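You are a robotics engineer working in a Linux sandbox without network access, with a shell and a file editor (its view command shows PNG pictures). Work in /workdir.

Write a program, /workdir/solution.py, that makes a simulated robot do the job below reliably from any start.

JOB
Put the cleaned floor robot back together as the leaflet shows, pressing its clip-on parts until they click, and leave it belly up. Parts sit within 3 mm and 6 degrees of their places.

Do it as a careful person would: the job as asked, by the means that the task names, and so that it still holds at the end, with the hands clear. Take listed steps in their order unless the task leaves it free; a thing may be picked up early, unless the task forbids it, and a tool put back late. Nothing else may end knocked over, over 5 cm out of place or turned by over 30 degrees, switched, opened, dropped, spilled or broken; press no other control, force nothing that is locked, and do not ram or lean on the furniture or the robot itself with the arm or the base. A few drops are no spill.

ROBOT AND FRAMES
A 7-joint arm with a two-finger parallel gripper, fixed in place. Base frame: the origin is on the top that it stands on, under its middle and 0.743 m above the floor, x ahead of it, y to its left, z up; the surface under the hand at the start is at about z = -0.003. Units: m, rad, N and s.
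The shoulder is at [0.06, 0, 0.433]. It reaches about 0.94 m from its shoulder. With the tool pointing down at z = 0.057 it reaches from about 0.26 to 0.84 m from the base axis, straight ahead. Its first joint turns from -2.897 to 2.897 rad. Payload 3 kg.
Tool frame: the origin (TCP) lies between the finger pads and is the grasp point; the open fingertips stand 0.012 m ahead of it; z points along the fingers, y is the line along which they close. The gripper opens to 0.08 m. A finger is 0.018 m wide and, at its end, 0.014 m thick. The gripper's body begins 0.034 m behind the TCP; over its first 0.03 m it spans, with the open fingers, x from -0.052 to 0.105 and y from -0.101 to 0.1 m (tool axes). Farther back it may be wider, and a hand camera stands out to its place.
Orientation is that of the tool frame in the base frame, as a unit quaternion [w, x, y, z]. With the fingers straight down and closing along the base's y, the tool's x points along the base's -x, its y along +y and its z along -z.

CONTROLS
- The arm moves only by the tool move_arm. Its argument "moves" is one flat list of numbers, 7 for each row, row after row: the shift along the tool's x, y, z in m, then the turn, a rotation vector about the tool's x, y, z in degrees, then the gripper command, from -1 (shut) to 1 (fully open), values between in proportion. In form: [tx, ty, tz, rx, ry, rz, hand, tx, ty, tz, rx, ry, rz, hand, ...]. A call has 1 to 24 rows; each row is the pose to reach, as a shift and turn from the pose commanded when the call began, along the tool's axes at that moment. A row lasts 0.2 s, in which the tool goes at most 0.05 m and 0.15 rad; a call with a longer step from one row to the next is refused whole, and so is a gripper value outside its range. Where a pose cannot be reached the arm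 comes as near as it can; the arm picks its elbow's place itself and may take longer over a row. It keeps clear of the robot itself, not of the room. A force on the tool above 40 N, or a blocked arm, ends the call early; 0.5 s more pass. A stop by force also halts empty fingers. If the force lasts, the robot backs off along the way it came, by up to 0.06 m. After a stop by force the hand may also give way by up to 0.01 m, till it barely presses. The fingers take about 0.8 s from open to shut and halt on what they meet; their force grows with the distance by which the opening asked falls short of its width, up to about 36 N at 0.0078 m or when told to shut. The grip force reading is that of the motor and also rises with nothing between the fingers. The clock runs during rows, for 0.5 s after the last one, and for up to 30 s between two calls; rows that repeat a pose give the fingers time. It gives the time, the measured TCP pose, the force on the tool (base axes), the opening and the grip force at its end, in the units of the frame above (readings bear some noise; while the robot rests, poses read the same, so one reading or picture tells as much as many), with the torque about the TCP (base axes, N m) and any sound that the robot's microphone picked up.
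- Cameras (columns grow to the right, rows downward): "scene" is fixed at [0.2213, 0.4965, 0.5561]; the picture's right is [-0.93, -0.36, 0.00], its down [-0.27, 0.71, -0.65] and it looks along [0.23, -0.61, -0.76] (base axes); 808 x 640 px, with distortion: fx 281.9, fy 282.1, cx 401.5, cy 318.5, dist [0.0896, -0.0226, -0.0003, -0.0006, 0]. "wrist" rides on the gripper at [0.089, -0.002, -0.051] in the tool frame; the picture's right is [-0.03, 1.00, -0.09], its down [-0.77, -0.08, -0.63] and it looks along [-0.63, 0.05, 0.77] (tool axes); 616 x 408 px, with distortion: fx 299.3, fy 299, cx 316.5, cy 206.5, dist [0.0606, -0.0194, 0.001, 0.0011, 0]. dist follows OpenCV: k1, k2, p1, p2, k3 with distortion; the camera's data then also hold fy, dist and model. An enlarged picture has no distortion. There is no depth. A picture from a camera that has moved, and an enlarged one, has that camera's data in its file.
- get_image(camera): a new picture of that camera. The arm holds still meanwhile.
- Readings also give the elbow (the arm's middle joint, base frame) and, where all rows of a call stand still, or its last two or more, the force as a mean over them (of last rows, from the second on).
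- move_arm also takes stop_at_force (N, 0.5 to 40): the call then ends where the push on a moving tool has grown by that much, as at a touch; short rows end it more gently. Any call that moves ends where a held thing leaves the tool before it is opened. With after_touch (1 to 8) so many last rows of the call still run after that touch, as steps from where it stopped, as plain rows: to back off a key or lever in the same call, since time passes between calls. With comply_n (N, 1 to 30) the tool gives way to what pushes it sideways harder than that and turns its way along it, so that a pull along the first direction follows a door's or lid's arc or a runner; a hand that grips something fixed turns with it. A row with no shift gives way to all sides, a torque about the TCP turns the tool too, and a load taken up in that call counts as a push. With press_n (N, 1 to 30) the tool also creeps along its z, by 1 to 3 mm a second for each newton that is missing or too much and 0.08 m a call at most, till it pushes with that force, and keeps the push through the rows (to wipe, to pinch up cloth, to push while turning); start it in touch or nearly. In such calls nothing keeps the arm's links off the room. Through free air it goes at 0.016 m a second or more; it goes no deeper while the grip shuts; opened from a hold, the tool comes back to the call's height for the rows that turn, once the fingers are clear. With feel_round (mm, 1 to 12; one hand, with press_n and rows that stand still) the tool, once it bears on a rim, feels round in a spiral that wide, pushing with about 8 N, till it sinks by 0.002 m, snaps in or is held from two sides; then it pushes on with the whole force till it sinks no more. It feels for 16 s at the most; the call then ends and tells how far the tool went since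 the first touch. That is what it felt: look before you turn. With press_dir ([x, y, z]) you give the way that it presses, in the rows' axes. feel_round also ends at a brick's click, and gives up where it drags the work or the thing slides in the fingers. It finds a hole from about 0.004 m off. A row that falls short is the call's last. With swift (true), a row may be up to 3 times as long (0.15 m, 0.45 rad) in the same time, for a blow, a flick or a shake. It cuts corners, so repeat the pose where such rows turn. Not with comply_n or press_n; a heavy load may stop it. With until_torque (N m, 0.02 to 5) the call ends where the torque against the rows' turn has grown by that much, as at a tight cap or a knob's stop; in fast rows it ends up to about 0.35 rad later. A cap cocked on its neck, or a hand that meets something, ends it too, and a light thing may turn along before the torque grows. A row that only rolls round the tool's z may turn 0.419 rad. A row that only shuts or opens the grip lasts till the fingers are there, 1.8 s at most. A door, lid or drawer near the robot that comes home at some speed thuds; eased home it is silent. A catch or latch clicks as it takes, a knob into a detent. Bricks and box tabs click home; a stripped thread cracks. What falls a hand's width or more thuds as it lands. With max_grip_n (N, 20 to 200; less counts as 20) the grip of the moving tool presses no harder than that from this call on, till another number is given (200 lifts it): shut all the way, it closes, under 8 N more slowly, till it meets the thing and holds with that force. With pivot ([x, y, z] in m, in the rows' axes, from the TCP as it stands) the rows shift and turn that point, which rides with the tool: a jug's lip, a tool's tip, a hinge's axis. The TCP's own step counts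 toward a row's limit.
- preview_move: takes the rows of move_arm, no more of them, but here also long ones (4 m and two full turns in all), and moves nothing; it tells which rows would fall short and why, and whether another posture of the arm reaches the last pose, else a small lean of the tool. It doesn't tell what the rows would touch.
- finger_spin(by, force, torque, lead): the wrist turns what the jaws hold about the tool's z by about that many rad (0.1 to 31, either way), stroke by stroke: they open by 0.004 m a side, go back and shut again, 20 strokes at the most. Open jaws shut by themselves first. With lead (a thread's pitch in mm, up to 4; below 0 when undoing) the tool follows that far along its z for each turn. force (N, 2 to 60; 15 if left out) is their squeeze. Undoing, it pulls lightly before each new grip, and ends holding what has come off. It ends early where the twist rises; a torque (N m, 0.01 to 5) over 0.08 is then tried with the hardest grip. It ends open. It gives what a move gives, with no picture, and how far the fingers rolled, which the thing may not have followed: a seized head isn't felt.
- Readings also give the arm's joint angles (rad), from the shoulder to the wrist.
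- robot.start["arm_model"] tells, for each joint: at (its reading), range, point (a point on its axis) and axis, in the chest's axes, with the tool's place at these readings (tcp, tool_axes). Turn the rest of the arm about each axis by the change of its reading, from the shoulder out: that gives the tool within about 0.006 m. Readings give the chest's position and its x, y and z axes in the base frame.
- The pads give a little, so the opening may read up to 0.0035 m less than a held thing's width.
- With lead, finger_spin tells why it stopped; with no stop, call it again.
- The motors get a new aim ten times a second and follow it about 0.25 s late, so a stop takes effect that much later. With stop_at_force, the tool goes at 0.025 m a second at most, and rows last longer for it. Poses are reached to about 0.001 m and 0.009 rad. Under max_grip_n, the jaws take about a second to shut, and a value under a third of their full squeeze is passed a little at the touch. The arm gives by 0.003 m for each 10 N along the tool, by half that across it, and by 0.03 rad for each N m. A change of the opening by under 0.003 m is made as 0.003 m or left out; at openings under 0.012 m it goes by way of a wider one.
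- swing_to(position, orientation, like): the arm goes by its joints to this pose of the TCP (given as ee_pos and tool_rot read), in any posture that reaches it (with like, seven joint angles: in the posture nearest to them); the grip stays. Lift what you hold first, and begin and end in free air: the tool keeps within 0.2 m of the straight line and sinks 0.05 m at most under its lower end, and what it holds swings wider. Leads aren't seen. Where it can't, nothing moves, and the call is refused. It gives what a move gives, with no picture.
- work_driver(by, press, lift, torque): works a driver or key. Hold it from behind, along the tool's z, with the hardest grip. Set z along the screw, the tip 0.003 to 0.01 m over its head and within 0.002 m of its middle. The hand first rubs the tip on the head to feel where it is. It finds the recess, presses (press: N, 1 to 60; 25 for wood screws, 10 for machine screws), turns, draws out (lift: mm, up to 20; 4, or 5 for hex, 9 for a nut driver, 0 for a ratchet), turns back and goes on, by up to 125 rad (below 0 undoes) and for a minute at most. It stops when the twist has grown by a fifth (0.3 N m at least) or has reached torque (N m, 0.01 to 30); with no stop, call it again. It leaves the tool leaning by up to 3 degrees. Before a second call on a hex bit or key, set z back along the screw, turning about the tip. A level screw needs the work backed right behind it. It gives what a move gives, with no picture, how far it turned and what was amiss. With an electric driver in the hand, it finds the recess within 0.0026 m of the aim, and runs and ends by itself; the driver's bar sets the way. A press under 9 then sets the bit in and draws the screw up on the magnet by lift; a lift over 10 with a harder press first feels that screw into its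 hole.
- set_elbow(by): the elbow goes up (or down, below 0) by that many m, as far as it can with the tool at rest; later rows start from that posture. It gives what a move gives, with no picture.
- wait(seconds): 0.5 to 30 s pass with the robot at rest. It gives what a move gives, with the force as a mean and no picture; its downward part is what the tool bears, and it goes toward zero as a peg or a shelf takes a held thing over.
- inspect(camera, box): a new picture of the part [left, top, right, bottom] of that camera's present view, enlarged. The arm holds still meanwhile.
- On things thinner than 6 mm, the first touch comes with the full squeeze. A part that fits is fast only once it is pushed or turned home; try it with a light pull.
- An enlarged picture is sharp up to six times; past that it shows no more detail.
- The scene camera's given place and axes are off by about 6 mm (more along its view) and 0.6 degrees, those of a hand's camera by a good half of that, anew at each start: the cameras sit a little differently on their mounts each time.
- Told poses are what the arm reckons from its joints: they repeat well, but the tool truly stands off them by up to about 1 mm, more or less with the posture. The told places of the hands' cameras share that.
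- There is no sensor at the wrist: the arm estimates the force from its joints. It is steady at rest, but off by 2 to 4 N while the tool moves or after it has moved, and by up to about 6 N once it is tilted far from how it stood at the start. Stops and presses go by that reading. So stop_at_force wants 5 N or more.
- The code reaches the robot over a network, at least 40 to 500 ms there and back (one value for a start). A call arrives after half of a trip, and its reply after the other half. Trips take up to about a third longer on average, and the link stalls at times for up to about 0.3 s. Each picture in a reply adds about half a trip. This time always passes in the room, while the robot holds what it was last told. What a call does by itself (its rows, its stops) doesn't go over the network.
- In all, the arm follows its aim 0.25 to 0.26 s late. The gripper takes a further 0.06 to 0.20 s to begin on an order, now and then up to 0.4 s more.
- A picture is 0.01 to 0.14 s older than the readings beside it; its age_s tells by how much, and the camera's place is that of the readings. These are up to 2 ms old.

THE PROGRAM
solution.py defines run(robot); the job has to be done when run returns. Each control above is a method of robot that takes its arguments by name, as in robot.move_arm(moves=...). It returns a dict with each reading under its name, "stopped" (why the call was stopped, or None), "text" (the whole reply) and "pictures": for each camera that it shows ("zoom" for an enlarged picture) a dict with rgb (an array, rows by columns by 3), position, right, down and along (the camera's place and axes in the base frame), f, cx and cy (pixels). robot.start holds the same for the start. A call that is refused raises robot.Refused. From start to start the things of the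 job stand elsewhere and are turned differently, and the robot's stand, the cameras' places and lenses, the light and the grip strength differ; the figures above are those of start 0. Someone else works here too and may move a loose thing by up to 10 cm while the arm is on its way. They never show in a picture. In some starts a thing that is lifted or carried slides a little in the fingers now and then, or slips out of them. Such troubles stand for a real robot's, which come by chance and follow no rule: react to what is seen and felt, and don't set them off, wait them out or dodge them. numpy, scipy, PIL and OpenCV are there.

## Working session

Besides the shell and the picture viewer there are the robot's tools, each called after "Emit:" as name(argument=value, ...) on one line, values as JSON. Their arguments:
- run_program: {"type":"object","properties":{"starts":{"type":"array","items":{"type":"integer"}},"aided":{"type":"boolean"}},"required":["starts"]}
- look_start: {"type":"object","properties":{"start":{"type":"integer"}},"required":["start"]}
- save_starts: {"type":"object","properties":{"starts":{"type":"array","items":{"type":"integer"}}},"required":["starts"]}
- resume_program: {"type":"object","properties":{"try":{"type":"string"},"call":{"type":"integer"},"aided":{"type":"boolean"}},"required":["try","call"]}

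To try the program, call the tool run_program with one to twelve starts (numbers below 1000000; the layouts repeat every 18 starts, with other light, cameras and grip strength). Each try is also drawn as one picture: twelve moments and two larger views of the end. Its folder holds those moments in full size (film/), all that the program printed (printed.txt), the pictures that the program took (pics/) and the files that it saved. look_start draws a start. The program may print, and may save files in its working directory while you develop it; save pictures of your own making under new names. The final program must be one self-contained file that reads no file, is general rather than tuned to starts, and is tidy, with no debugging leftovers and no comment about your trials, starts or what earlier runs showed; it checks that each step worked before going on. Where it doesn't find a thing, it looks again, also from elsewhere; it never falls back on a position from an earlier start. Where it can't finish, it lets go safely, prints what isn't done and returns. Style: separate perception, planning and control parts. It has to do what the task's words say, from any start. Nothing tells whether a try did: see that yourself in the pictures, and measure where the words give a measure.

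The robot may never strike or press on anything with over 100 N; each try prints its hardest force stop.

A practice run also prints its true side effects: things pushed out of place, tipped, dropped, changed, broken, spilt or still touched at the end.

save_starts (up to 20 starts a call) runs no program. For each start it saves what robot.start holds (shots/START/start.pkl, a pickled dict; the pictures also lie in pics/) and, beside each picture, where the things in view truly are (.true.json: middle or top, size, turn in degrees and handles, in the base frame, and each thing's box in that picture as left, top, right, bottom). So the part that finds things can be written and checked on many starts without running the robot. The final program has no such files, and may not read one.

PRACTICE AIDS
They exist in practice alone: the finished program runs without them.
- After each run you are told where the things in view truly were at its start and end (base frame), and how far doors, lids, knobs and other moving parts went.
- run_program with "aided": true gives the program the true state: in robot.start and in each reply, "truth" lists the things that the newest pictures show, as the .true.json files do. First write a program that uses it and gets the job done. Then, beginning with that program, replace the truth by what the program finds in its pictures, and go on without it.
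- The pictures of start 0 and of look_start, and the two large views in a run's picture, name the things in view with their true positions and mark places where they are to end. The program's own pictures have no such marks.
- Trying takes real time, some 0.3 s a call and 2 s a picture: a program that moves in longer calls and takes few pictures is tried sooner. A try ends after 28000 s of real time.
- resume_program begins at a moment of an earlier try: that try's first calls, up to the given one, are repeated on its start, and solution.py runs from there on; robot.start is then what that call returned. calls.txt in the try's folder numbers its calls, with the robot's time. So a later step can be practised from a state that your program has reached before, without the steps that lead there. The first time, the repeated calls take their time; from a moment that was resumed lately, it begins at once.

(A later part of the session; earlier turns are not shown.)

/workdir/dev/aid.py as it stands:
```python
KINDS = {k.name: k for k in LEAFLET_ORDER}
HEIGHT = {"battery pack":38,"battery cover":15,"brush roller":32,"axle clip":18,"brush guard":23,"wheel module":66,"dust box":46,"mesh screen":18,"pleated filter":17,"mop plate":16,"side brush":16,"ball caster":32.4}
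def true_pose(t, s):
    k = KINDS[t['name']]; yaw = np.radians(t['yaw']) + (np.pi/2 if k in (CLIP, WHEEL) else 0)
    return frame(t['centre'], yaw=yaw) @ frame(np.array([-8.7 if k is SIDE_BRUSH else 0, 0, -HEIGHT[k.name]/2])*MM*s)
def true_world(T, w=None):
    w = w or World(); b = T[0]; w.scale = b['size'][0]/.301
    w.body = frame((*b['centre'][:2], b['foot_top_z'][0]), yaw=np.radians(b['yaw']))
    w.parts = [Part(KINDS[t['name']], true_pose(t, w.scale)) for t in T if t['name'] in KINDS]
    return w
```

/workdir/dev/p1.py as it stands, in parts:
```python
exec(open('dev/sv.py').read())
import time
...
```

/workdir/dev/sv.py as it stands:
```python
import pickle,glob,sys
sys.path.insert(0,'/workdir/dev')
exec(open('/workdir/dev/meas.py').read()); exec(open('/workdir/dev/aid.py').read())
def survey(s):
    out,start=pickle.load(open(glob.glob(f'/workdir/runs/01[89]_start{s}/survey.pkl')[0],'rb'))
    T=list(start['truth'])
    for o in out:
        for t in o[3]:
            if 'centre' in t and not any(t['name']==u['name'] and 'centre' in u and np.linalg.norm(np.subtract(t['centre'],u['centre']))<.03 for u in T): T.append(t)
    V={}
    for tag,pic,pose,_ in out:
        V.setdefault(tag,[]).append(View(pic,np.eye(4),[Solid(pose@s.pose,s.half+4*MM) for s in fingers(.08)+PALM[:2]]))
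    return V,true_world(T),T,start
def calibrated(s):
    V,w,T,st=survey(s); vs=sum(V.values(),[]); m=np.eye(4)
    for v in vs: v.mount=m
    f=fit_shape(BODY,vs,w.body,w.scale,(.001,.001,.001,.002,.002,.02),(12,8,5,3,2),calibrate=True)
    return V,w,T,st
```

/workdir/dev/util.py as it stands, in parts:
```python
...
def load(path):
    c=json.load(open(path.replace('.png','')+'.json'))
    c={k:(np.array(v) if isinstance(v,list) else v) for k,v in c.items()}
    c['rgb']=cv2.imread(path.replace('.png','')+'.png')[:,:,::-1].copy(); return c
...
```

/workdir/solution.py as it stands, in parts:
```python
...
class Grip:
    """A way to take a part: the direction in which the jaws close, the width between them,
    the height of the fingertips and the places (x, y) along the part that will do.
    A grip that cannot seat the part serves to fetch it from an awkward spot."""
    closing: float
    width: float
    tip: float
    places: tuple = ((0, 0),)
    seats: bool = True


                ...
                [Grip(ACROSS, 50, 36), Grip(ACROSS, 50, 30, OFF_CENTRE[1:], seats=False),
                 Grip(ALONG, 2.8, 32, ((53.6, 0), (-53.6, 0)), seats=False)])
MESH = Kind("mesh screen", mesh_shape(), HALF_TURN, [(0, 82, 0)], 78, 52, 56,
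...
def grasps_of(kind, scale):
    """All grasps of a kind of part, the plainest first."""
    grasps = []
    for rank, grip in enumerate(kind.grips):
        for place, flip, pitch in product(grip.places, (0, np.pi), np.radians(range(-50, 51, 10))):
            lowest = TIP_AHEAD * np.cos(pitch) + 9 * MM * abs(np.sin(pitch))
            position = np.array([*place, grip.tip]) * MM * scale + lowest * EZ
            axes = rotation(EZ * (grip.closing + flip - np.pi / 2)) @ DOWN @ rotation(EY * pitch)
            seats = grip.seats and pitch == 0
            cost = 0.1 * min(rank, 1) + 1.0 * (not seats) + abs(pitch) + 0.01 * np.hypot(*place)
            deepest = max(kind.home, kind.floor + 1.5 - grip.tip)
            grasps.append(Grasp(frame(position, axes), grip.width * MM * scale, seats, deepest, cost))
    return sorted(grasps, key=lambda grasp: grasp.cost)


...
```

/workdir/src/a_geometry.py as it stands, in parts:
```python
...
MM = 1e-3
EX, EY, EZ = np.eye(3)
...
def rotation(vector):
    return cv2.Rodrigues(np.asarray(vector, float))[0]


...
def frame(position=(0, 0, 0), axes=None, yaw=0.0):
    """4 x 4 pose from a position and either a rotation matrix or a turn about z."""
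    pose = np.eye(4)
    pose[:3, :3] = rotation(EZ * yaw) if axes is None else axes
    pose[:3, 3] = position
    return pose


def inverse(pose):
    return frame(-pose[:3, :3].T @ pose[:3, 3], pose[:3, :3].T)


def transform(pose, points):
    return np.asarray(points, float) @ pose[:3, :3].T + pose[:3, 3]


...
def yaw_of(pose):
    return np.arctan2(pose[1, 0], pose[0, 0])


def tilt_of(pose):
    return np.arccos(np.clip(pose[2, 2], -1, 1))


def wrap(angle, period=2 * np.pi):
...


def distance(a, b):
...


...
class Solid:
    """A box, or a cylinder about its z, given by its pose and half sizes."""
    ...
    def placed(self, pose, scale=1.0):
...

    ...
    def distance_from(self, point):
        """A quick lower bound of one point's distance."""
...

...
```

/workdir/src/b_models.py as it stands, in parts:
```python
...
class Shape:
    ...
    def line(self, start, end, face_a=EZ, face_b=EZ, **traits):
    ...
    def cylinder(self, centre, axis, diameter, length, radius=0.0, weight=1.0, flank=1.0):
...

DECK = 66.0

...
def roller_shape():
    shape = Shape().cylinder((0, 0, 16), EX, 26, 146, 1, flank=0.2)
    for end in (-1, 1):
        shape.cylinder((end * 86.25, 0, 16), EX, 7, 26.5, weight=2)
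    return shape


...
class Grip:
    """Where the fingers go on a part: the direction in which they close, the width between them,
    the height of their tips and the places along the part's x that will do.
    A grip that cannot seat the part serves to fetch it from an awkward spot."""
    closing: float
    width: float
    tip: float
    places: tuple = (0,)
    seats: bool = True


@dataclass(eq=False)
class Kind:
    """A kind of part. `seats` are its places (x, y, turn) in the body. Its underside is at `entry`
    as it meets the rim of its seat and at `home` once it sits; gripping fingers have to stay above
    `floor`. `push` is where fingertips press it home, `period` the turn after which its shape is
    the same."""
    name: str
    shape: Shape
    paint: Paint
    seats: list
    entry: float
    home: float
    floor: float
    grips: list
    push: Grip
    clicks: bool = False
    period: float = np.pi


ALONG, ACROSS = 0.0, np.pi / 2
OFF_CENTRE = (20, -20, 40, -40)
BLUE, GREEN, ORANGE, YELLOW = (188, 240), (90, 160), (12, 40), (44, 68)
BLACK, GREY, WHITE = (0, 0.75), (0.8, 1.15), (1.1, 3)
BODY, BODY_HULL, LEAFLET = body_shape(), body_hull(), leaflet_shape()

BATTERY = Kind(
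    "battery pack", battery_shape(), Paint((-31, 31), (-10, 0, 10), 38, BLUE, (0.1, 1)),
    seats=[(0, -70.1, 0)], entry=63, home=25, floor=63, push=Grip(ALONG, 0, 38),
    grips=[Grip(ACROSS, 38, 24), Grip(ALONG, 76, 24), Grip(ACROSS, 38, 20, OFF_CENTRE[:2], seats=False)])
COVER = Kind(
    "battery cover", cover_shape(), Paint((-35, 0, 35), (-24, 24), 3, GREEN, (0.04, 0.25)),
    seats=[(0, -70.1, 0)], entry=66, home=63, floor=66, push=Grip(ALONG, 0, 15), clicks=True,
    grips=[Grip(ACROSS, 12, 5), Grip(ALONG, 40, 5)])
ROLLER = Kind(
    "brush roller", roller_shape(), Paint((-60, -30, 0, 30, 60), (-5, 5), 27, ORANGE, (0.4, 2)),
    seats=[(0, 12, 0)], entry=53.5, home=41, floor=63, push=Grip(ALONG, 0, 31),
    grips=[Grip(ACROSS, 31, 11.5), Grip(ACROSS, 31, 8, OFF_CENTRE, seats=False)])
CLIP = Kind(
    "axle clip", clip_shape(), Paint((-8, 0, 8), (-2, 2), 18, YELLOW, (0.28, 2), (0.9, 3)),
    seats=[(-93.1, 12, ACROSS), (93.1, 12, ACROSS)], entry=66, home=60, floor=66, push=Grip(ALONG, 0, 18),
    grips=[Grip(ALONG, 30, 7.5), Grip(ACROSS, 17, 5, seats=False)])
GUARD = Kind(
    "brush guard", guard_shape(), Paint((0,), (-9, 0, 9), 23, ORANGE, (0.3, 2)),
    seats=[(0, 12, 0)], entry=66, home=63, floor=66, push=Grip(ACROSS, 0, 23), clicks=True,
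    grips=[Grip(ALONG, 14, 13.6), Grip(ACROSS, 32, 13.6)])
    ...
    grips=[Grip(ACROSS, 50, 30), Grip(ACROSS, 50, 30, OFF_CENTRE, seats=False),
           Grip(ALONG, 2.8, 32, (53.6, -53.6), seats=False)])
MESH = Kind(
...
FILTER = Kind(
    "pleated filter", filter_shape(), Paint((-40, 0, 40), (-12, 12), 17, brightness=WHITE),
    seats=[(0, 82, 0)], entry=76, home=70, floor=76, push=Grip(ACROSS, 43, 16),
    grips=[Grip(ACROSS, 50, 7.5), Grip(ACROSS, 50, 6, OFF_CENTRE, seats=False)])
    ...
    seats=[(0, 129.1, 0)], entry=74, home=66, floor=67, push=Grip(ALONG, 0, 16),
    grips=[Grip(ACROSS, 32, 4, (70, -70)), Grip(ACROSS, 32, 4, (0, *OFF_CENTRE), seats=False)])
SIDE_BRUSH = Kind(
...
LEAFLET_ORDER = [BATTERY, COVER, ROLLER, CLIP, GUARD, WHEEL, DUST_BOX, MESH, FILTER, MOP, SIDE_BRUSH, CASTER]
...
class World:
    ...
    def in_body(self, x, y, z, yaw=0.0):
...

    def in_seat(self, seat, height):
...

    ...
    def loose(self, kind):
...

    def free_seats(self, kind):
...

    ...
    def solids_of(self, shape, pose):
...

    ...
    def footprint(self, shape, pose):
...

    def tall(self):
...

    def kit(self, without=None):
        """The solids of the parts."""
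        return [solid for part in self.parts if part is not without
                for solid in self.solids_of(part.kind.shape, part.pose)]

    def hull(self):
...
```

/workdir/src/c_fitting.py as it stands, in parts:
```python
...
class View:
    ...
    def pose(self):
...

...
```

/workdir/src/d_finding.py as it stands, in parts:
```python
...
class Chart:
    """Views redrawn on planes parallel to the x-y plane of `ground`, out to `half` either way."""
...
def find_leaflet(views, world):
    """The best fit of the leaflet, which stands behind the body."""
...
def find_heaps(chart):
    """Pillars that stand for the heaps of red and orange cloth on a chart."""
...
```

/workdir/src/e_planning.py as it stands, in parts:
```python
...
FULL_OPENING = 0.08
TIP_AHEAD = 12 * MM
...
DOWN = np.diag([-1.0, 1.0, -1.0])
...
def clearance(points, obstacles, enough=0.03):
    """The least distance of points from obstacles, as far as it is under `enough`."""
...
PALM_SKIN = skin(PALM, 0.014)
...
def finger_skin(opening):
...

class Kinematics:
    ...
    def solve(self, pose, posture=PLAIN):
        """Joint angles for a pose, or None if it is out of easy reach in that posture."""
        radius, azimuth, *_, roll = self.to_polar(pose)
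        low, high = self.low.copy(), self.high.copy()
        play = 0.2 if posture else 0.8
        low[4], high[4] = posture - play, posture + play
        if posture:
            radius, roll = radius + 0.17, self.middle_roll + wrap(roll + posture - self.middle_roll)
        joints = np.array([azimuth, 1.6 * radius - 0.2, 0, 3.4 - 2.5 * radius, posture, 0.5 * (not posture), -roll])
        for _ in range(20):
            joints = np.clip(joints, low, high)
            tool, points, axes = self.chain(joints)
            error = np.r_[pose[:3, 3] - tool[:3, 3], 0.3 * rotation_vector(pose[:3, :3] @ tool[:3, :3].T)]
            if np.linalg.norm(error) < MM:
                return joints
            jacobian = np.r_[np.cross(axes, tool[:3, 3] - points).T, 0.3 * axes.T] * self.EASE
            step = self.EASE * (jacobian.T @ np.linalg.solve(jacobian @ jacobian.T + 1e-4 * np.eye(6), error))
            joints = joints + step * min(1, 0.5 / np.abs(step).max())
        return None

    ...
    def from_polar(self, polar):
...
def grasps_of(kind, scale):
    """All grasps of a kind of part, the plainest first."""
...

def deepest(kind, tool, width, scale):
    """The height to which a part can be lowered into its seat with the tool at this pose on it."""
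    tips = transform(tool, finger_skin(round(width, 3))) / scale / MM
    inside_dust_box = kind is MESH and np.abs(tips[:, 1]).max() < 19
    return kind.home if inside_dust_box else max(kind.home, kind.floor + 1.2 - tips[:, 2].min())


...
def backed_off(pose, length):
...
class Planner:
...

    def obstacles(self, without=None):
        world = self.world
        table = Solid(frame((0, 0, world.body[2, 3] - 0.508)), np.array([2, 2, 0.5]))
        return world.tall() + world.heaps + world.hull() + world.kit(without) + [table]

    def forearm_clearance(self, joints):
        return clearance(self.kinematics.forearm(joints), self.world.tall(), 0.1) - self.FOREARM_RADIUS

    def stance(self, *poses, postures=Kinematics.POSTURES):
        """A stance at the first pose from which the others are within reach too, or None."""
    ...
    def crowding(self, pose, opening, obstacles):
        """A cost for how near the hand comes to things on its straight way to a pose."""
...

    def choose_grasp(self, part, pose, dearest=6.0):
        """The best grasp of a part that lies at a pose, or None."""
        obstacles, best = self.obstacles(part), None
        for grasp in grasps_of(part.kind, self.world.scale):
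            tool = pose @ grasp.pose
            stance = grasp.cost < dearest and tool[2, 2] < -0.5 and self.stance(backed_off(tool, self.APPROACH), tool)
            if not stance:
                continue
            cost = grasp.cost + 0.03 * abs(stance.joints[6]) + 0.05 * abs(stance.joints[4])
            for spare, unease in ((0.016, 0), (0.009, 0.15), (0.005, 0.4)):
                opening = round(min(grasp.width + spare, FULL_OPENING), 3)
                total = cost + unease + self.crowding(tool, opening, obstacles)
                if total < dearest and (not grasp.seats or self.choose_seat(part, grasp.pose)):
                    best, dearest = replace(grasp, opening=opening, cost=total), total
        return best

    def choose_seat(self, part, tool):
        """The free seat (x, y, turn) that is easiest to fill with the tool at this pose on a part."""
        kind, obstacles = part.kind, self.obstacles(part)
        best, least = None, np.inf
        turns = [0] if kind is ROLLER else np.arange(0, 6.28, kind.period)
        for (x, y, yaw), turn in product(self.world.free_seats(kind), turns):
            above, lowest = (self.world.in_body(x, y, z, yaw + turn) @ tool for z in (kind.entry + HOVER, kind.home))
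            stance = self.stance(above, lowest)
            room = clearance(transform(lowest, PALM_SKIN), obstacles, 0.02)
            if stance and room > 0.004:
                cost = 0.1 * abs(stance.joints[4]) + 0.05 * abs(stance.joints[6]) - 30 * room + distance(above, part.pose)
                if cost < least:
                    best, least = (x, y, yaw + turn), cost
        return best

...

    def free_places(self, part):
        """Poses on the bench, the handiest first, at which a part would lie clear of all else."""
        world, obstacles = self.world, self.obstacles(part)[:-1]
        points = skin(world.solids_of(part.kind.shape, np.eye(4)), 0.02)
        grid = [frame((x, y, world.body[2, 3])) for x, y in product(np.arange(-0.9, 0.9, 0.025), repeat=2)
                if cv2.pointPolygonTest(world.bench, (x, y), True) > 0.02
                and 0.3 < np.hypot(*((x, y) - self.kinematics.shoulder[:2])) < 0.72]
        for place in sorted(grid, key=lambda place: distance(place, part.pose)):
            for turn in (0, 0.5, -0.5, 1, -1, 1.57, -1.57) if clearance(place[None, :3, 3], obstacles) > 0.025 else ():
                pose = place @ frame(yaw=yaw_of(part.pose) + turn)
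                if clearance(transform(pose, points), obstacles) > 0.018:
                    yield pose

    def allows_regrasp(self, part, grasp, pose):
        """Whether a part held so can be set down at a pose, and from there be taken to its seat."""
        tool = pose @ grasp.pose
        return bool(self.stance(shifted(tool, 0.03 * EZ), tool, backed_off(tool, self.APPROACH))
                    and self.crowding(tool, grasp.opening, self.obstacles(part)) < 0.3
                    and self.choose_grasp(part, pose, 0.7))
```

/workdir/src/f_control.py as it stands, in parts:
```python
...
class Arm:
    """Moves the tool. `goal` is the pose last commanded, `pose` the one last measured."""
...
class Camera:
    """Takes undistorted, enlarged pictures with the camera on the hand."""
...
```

```bash
cd /workdir && cat >> dev/sv.py <<'E'
def setup(s):
    V,w,T,st=calibrated(s); vs=sum(V.values(),[])
    f=find_leaflet(V['leaf']+V['over'],w); w.leaflet=[q.placed(f.pose) for q in LEAFLET.solids]
    w.heaps=find_heaps(Chart(vs,w.in_body(0,50,-3),(.7,.45),4*MM,w.hull()+w.leaflet))
    w.bench=cv2.convexHull(np.vstack([w.footprint(p.kind.shape,p.pose) for p in w.parts]))
    class R: start=st
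    arm=Arm(R); return V,w,arm,Planner(st,w,Camera(R,arm).in_tool)
E
cat > dev/p2.py <<'E'
exec(open('dev/sv.py').read())
for s,k in ((19,ROLLER),(28,BATTERY),(32,BATTERY),(33,BATTERY),(30,GUARD),(21,CLIP),(27,FILTER)):
    V,w,arm,P=setup(s); w.parts=[p for p in w.parts if LEAFLET_ORDER.index(p.kind)>=LEAFLET_ORDER.index(k)]
    p=w.loose(k)[0]; d=p.pose[:3,3]-P.kinematics.shoulder
    print(s,k.name,'r %.3f'%np.hypot(*d[:2]),'rel yaw %.0f'%np.degrees(wrap(yaw_of(p.pose)-np.arctan2(d[1],d[0]),np.pi)),'scale %.2f'%w.scale)
    G={'stand':w.STAND,'leaf':w.leaflet,'heap':w.heaps,'body':w.hull(),'table':P.obstacles()[-1:],**{q.kind.name[-5:]+str(i):w.solids_of(q.kind.shape,q.pose) for i,q in enumerate(w.parts) if q is not p}}
    R=[]
    for g in grasps_of(k,w.scale):
        t=p.pose@g.pose; st=P.stance(backed_off(t,P.APPROACH),t)
        if not st: continue
        o=round(min(g.width+.005,.08),3); way=[backed_off(t,l) for l in np.linspace(0,.045,4)]
        c=[min((round(clearance(np.vstack([transform(x,pts) for x in way]),v)*1e3),n) for n,v in G.items()) for pts in (PALM_SKIN,finger_skin(o))]
        R.append((round(g.cost+P.crowding(t,o,P.obstacles(p)),1),f'w{g.width*1e3:.0f} t{180-np.degrees(tilt_of(g.pose)):.0f} x{g.pose[0,3]*1e3:.0f} q5 {st.joints[4]:.1f} {c}'))
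    for r in sorted(R)[:3]: print('   ',*r)
E
python3 dev/p2.py
```

```text
19 brush roller r 0.845 rel yaw -75 scale 0.98
28 battery pack r 0.184 rel yaw -88 scale 0.99
    4.0 w38 t0 x0 q5 -2.7 [(-8, 'stand'), (22, 'odule11')]
    4.0 w38 t0 x0 q5 2.7 [(-8, 'stand'), (22, 'odule11')]
    4.1 w75 t0 x0 q5 2.7 [(4, 'body'), (-3, 'body')]
32 battery pack r 0.169 rel yaw 83 scale 0.95
    4.3 w72 t10 x0 q5 2.6 [(-3, 'odule11'), (24, 'stand')]
    4.5 w72 t0 x0 q5 2.7 [(-6, 'stand'), (17, 'stand')]
    6.5 w72 t30 x0 q5 0.1 [(-7, 'body'), (24, 'body')]
33 battery pack r 0.159 rel yaw -26 scale 0.97
    2.8 w37 t0 x19 q5 2.7 [(2, 'body'), (28, 'table')]
    2.8 w37 t10 x0 q5 2.5 [(1, 'odule11'), (30, ' clip10')]
    3.3 w37 t0 x0 q5 2.7 [(-3, 'stand'), (30, ' clip10')]
30 brush guard r 0.784 rel yaw 1 scale 0.98
    4.6 w31 t10 x0 q5 0.0 [(-3, 'leaf'), (21, 'table')]
    4.6 w31 t10 x0 q5 0.0 [(-3, 'leaf'), (21, 'table')]
    5.2 w31 t20 x0 q5 0.0 [(-4, 'leaf'), (21, 'table')]
21 axle clip r 0.811 rel yaw -21 scale 0.93
    3.3 w16 t20 x0 q5 -0.0 [(1, 't box0'), (4, 't box0')]
    3.3 w16 t20 x0 q5 -0.0 [(1, 't box0'), (4, 't box0')]
    5.6 w16 t30 x0 q5 -0.0 [(-5, 't box0'), (3, 't box0')]
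27 pleated filter r 0.404 rel yaw -77 scale 0.95
    1.8 w47 t0 x0 q5 -0.0 [(30, 'aster3'), (-1, 'plate4')]
    1.8 w47 t0 x0 q5 -0.0 [(30, 'aster3'), (-1, 'plate4')]
    3.0 w47 t10 x0 q5 -0.1 [(30, 'aster3'), (-1, 'plate4')]
```

```bash
cd /workdir && cat > dev/p3.py <<'E'
exec(open('dev/sv.py').read())
V,w,arm,P=setup(19);K=P.kinematics;print(survey(19)[3]['arm_model']['range'])
for l3 in (.62,.5):
  K.low[3]=l3
  print(l3,[(t,max([round(float(r),3) for r in np.arange(.7,.95,.004) if K.solve(K.from_polar((r,0,.012,0,-np.radians(t),0))) is not None]+[0])) for t in (0,10,15,20,25,30,40,50)])
for s in (1,19):
    import json
    for f in glob.glob(f'shots/{s}/pics/*.true.json'):
        print([ (t['centre'],t['yaw']) for t in json.load(open(f))['things'] if t['name']=='brush roller'])
E
python3 dev/p3.py
```

```text
[[-2.86234, 2.86234], [-1.72788, 1.72788], [-2.86234, 2.86234], [0.10472, 3.03687], [-2.86234, 2.86234], [-0.57596, 3.12414], [-3.64774, 2.07694]]
0.62 [(0, 0.772), (10, 0.8), (15, 0.812), (20, 0.824), (25, 0.828), (30, 0.836), (40, 0.836), (50, 0.824)]
0.5 [(0, 0.772), (10, 0.804), (15, 0.816), (20, 0.824), (25, 0.832), (30, 0.836), (40, 0.836), (50, 0.824)]
[([0.891, 0.154, 0.01], 116.0)]
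[([0.891, 0.154, 0.01], 116.0)]
[([0.891, 0.154, 0.01], 116.0)]
[([0.891, 0.154, 0.01], 116.0)]
```

```bash
cd /workdir && python3 - <<'E'
p='src/e_planning.py';s=open(p).read()
a=s.index('@dataclass(eq=False)\nclass Grasp');b=s.index('def deepest')
s=s[:a]+'''@dataclass(eq=False)
class Grasp:
    """The tool's pose in the part's frame, before the jaws shut (`entry`) and once they have drawn
    the part between them (`pose`), with the width held and the opening on the way in."""
    entry: np.ndarray
    pose: np.ndarray
    width: float
    opening: float
    seats: bool
    cost: float
    crowding: float = 0.0


def tool_on_part(grip, scale, place=0.0, turn=0.0, pitch=0.0):
    lowest = TIP_AHEAD * np.cos(pitch) + 9 * MM * abs(np.sin(pitch))
    axes = rotation(EZ * (grip.closing + turn - np.pi / 2)) @ DOWN @ rotation(EY * pitch)
    return frame(np.array([place, 0, grip.tip]) * MM * scale + lowest * EZ, axes)


@lru_cache(maxsize=None)
def grasps_of(kind, scale):
    """All grasps of a kind of part, the plainest first. To reach farther or to keep clear of things,
    the hand may be pitched, come down off centre, or lean round the roller's axle."""
    grasps, axle = [], frame(ROLLER_AXLE * MM * scale * EZ)
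    dodges = [(aside, 0) for aside in (0, 0.008, -0.008, 0.016, -0.016)]
    dodges += [(0, lean) for lean in (0.15, -0.15, 0.3, -0.3, 0.42, -0.42) if kind is ROLLER]
    for rank, grip in enumerate(kind.grips):
        width = grip.width * MM * scale
        for place, turn, pitch, (aside, lean) in product(grip.places, (0, np.pi), np.radians(range(-50, 51, 10)), dodges):
            pose = tool_on_part(grip, scale, place, turn, pitch)
            entry = axle @ frame(axes=rotation(EX * lean)) @ inverse(axle) @ pose @ frame(aside * EY)
            seats = grip.seats and pitch == 0
            cost = 0.1 * min(rank, 1) + (not seats) * (1 + 0.01 * abs(place)) + abs(pitch) + 2 * abs(lean) + 50 * abs(aside)
            if width + 2 * abs(aside) < FULL_OPENING - 0.003:
                grasps.append(Grasp(entry, pose, width, width + 2 * abs(aside), seats, cost))
    return sorted(grasps, key=lambda grasp: grasp.cost)


'''+s[b:]
a=s.index('    def obstacles');b=s.index('    def forearm_clearance')
s=s[:a]+'''    def obstacles(self, *without, ground=-np.inf):
        """All solids but those of some parts. `ground` is the bench's height, which is the table's or the mat's."""
        world, mat = self.world, self.world.body[2, 3]
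        bench = Solid(frame((0, 0, np.clip(ground, mat - MAT * MM, mat) - 0.5)), np.array([2, 2, 0.5]))
        return world.tall() + world.heaps + world.hull() + world.kit(*without) + [bench]

'''+s[b:]
a=s.index('    def choose_grasp');b=s.index('    def choose_seat')
s=s[:a]+'''    def choose_grasp(self, part, pose, dearest=7.0, without=None):
        """The best grasp of a part that lies at a pose, or None."""
        obstacles = [solid for solid in self.obstacles(part, without, ground=pose[2, 3]) if solid.distance_from(pose[:3, 3]) < 0.3]
        best = None
        for grasp in grasps_of(part.kind, self.world.scale):
            tool = pose @ grasp.entry
            stance = grasp.cost < dearest and tool[2, 2] < -0.5 and self.stance(backed_off(tool, self.APPROACH), tool)
            if not stance:
                continue
            cost = grasp.cost + 0.03 * abs(stance.joints[6]) + 0.05 * abs(stance.joints[4])
            for spare, unease in ((0.016, 0), (0.009, 0.15), (0.005, 0.4)):
                opening = round(min(grasp.opening + spare, FULL_OPENING), 3)
                crowding = self.crowding(tool, opening, obstacles)
                if cost + unease + crowding < dearest and (not grasp.seats or self.choose_seat(part, grasp.pose)):
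                    dearest = cost + unease + crowding
                    best = replace(grasp, opening=opening, cost=dearest, crowding=crowding)
        return best

    def blocker(self, part, grasp):
        """The loose part, if any, that has to make way before the hand can get at this one."""
        if grasp and grasp.crowding < 1.4:
            return None
        for other in sorted(self.world.parts, key=lambda other: distance(other.pose, part.pose))[1:5]:
            eased = not other.seat and self.choose_grasp(part, part.pose, grasp.cost - 0.8 if grasp else 4, other)
            if eased and eased.crowding < 1.4:
                return other
        return None

'''+s[b:]
s=s.replace("self.crowding(tool, grasp.opening, self.obstacles(part)) < 0.3","self.crowding(tool, round(grasp.width + 0.008, 3), self.obstacles(part)) < 0.3")
open(p,'w').write(s)
p='src/b_models.py';s=open(p).read()
s=s.replace("DECK = 66.0","DECK, ROLLER_AXLE, MAT = 66.0, 16.0, 8.0").replace("cylinder((0, 0, 16), EX","cylinder((0, 0, ROLLER_AXLE), EX").replace("86.25, 0, 16)","86.25, 0, ROLLER_AXLE)")
s=s.replace("Grip(ACROSS, 31, 8, OFF_CENTRE, seats=False)])","Grip(ACROSS, 31, 10, OFF_CENTRE, seats=False),\n           Grip(ACROSS, 7, 11.5, (88, -88), seats=False)])")
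s=s.replace("def kit(self, without=None)","def kit(self, *without)").replace("if part is not without","if part not in without")
open(p,'w').write(s)
E
cat > dev/p1.py <<'E'
exec(open('dev/sv.py').read())
import time
for s in map(int,sys.argv[1:]):
    V,w,arm,P=setup(s); line=str(s); t=time.time()
    def rest(p,g,avoid=None):
        global line
        q=next((q for q in P.free_places(p) if (avoid is None or distance(q,avoid.pose)>.18) and P.allows_regrasp(p,g,q)),None)
        if q is None: line+='(NOREST)'; return
        line+='(w%.0f t%.0f rest %.2f)'%(g.width*1e3,180-np.degrees(tilt_of(g.entry)),distance(q,p.pose)); p.pose=q
    for k in LEAFLET_ORDER:
        for p in w.loose(k):
            n=k.name.split()[-1][:4]
            g=P.choose_grasp(p,p.pose); o=P.blocker(p,g)
            if o: og=P.choose_grasp(o,o.pose); line+=f' [{o.kind.name} {og.cost:.1f}]'; rest(o,og,p); g=P.choose_grasp(p,p.pose)
            if g is None: line+=f' {n}:NONE'; p.seat=w.free_seats(k)[0]; p.pose=w.in_seat(p.seat,k.home); continue
            if g.cost>.5: line+=f' {n}:{g.cost:.1f}/{g.crowding:.1f}'
            if not g.seats: rest(p,g); g=P.choose_grasp(p,p.pose)
            p.seat=P.choose_seat(p,g.pose) or w.free_seats(k)[0]; p.pose=w.in_seat(p.seat,k.home)
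    print(line,'%.0fs'%(time.time()-t),flush=True)
E
export OMP_NUM_THREADS=1 OPENBLAS_NUM_THREADS=1; (python3 dev/p1.py 19 20 21 22 24 25 27 > o1.txt 2>&1 & python3 dev/p1.py 28 30 31 32 33 34 35 > o2.txt 2>&1; wait; cat o1.txt o2.txt)
```

```text
19 pack:1.9/0.0(w74 t40 rest 0.19) [dust box 0.0](w49 t0 rest 0.01) roll:NONE 158s
20 pack:1.7/0.1(w71 t20 rest 0.16) clip:0.9/0.9 5s
21 clip:2.4/0.0(w28 t30 rest 0.10) clip:1.5/0.0(w16 t20 rest 0.11) box:2.0/0.0(w3 t20 rest 0.12) 10s
22 pack:2.1/0.1(w38 t20 rest 0.17) roll:1.4/0.0(w31 t20 rest 0.10) clip:1.2/0.1(w17 t0 rest 0.03) guar:1.5/0.0(w32 t20 rest 0.10) 10s
24 pack:0.8/0.5 3s
25 pack:0.8/0.6 clip:1.3/0.0(w16 t10 rest 0.09) scre:1.4/0.5 3s
27 pack:0.7/0.5 guar:1.3/0.0(w30 t10 rest 0.09) box:1.8/0.0(w3 t10 rest 0.10) [mop plate 0.0](w30 t0 rest 0.54) 10s
28 pack:2.9/0.5(w38 t10 rest 0.22) clip:0.7/0.3 12s
30 pack:1.6/0.0(w74 t30 rest 0.57) clip:0.9/0.9 5s
31 scre:0.9/0.4 4s
32 pack:4.4/3.0(w72 t10 rest 0.18) cove:1.4/0.4 clip:1.6/0.0(w29 t10 rest 0.18) guar:1.4/0.0(w31 t20 rest 0.10) 44s
33 pack:2.9/0.8(w37 t10 rest 0.21) guar:1.5/0.0(w31 t20 rest 0.11) 9s
34 pack:0.6/0.0 3s
35 pack:1.6/0.0(w75 t30 rest 0.14) clip:1.1/0.0(w17 t0 rest 0.03) scre:1.1/1.0 5s
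```

```bash
cd /workdir && python3 - <<'E'
p='src/e_planning.py';s=open(p).read()
s=s.replace('''        for _ in range(20):
            joints = np.clip(joints, low, high)''','''        miss = np.inf
        for count in range(20):
            joints = np.clip(joints, low, high)''').replace('''            if np.linalg.norm(error) < MM:
                return joints
''','''            before, miss = miss, np.linalg.norm(error)
            if miss < MM:
                return joints
            if count > 4 and miss > 0.9 * before:
                break
''').replace('''        low, high = self.low.copy(), self.high.copy()
''','''        if posture and radius > 0.45:
            return None
        low, high = self.low.copy(), self.high.copy()
''')
open(p,'w').write(s)
p='dev/p2.py';s=open(p).read()
s=s.replace("((19,ROLLER),(28,BATTERY),(32,BATTERY),(33,BATTERY),(30,GUARD),(21,CLIP),(27,FILTER))","((19,ROLLER),(32,BATTERY))").replace("p.pose@g.pose","p.pose@g.entry").replace("g.width+.005","g.opening+.005").replace("tilt_of(g.pose)","tilt_of(g.entry)").replace("[:3]:","[:8]:")
open(p,'w').write(s)
E
time python3 dev/p2.py; python3 dev/p3.py | sed -n 2p
```

```text
19 brush roller r 0.845 rel yaw -75 scale 0.98
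    9.2 w30 t26 x39 q5 -0.0 [(-5, ' clip8'), (-2, 'table')]
    9.2 w30 t26 x39 q5 -0.0 [(-5, ' clip8'), (-2, 'table')]
    9.5 w30 t31 x39 q5 -0.1 [(-6, ' clip8'), (-2, 'table')]
    9.5 w30 t31 x39 q5 -0.1 [(-6, ' clip8'), (-2, 'table')]
    13.2 w7 t26 x86 q5 0.1 [(-15, 't box1'), (4, 'table')]
    13.2 w7 t26 x86 q5 0.1 [(-15, 't box1'), (4, 'table')]
    17.5 w7 t26 x86 q5 -0.0 [(-20, 't box1'), (4, 'table')]
    17.5 w7 t26 x86 q5 -0.0 [(-20, 't box1'), (4, 'table')]
32 battery pack r 0.169 rel yaw 83 scale 0.95
    4.3 w72 t10 x0 q5 2.6 [(-3, 'odule11'), (24, 'stand')]
    4.5 w72 t0 x0 q5 2.7 [(-6, 'stand'), (17, 'stand')]
    5.2 w36 t0 x0 q5 -2.7 [(-7, 'stand'), (7, 'odule11')]
    5.2 w36 t0 x0 q5 2.7 [(-7, 'stand'), (7, 'odule11')]
    6.1 w36 t30 x19 q5 -2.4 [(-4, 'body'), (4, 'odule11')]
    6.5 w36 t30 x19 q5 -2.4 [(-6, 'stand'), (18, 'odule11')]
    6.5 w72 t30 x0 q5 0.1 [(-7, 'body'), (24, 'body')]
    6.6 w36 t0 x-19 q5 -2.7 [(-9, 'stand'), (5, 'stand')]
0.62 [(0, 0.772), (10, 0.8), (15, 0.812), (20, 0.824), (25, 0.828), (30, 0.836), (40, 0.836), (50, 0.824)]
real	0m20.542s
user	0m20.210s
sys	0m0.258s
```

```bash
cd /workdir && python3 - <<'E'
p='src/e_planning.py';s=open(p).read()
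s=s.replace("place=0.0, turn","place=(0, 0), turn").replace("np.array([place, 0, grip.tip])","np.array([*place, grip.tip])").replace("0.01 * abs(place)","0.005 * np.hypot(*place)")
s=s.replace("dearest=7.0, without=None","dearest=7.0, without=()").replace("self.obstacles(part, without, ground","self.obstacles(part, *without, ground")
a=s.index("        for other in sorted(self.world.parts, key");b=s.index('    def choose_seat')
s=s[:a]+'''        others = [other for other in self.world.parts if other is not part and not other.seat]
        eased = others and self.choose_grasp(part, part.pose, grasp.cost - 0.8 if grasp else 7, others)
        if not eased:
            return None
        return max(others, key=lambda other: self.crowding(part.pose @ eased.entry, eased.opening,
                                                           self.world.solids_of(other.kind.shape, other.pose)))

'''+s[b:]
s=s.replace('''    def free_places(self, part):
        """Poses on the bench, the handiest first, at which a part would lie clear of all else."""''','''    def free_places(self, part, away_from=None):
        """Poses on the bench, the nearest first, at which a part would lie clear of all else."""''').replace('''        for place in sorted(grid,''','''        if away_from:
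            grid = [place for place in grid if distance(place, away_from.pose) > 0.25]
        for place in sorted(grid,''')
open(p,'w').write(s)
p='src/b_models.py';s=open(p).read()
s=s.replace("places along the part's x that","places (x, y) that").replace("places: tuple = (0,)","places: tuple = ((0, 0),)").replace("OFF_CENTRE = (20, -20, 40, -40)","OFF_CENTRE = ((20, 0), (-20, 0), (40, 0), (-40, 0))").replace("(88, -88)","((88, 0), (-88, 0))").replace("(53.6, -53.6)","((53.6, 0), (-53.6, 0))").replace("(70, -70)","((70, 0), (-70, 0))").replace("(0, *OFF_CENTRE)","((0, 0), *OFF_CENTRE)")
s=s.replace("Grip(ACROSS, 38, 20, OFF_CENTRE[:2], seats=False)])","Grip(ACROSS, 38, 24, OFF_CENTRE[:2], seats=False),\n           Grip(ALONG, 76, 27, ((0, 10), (0, -10)), seats=False)])")
open(p,'w').write(s)
p='dev/p1.py';s=open(p).read()
s=s.replace("P.free_places(p) if (avoid is None or distance(q,avoid.pose)>.18) and","P.free_places(p,avoid) if").replace("if o: og","while o: og").replace("rest(o,og,p); g=P.choose_grasp(p,p.pose)","rest(o,og,p); g=P.choose_grasp(p,p.pose); o=P.blocker(p,g) if line.count('[')<4 else None")
open(p,'w').write(s)
E
export OMP_NUM_THREADS=1 OPENBLAS_NUM_THREADS=1; (python3 dev/p1.py 19 27 > o1.txt 2>&1 & python3 dev/p1.py 28 32 33 > o2.txt 2>&1; wait; cat o1.txt o2.txt)
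```

```text
19 pack:1.9/0.0(w74 t40 rest 0.19) [dust box 0.0](w49 t0 rest 0.06) roll:3.0/0.3(w7 t26 rest 0.14) clip:1.1/0.0(w17 t0 rest 0.03) 17s
27 pack:0.7/0.5 guar:1.3/0.0(w30 t10 rest 0.09) box:1.5/0.0(w3 t10 rest 0.10) [mop plate 0.0](w30 t0 rest 0.54) 8s
28 pack:2.5/1.2(w75 t0 rest 0.22) clip:0.7/0.3 9s
32 pack:2.8/1.3(w72 t10 rest 0.18) cove:1.4/0.4 clip:1.6/0.0(w29 t10 rest 0.18) guar:1.4/0.0(w31 t20 rest 0.10) 11s
33 pack:1.9/0.6(w37 t0 rest 0.21) guar:1.5/0.0(w31 t20 rest 0.11) 5s
```

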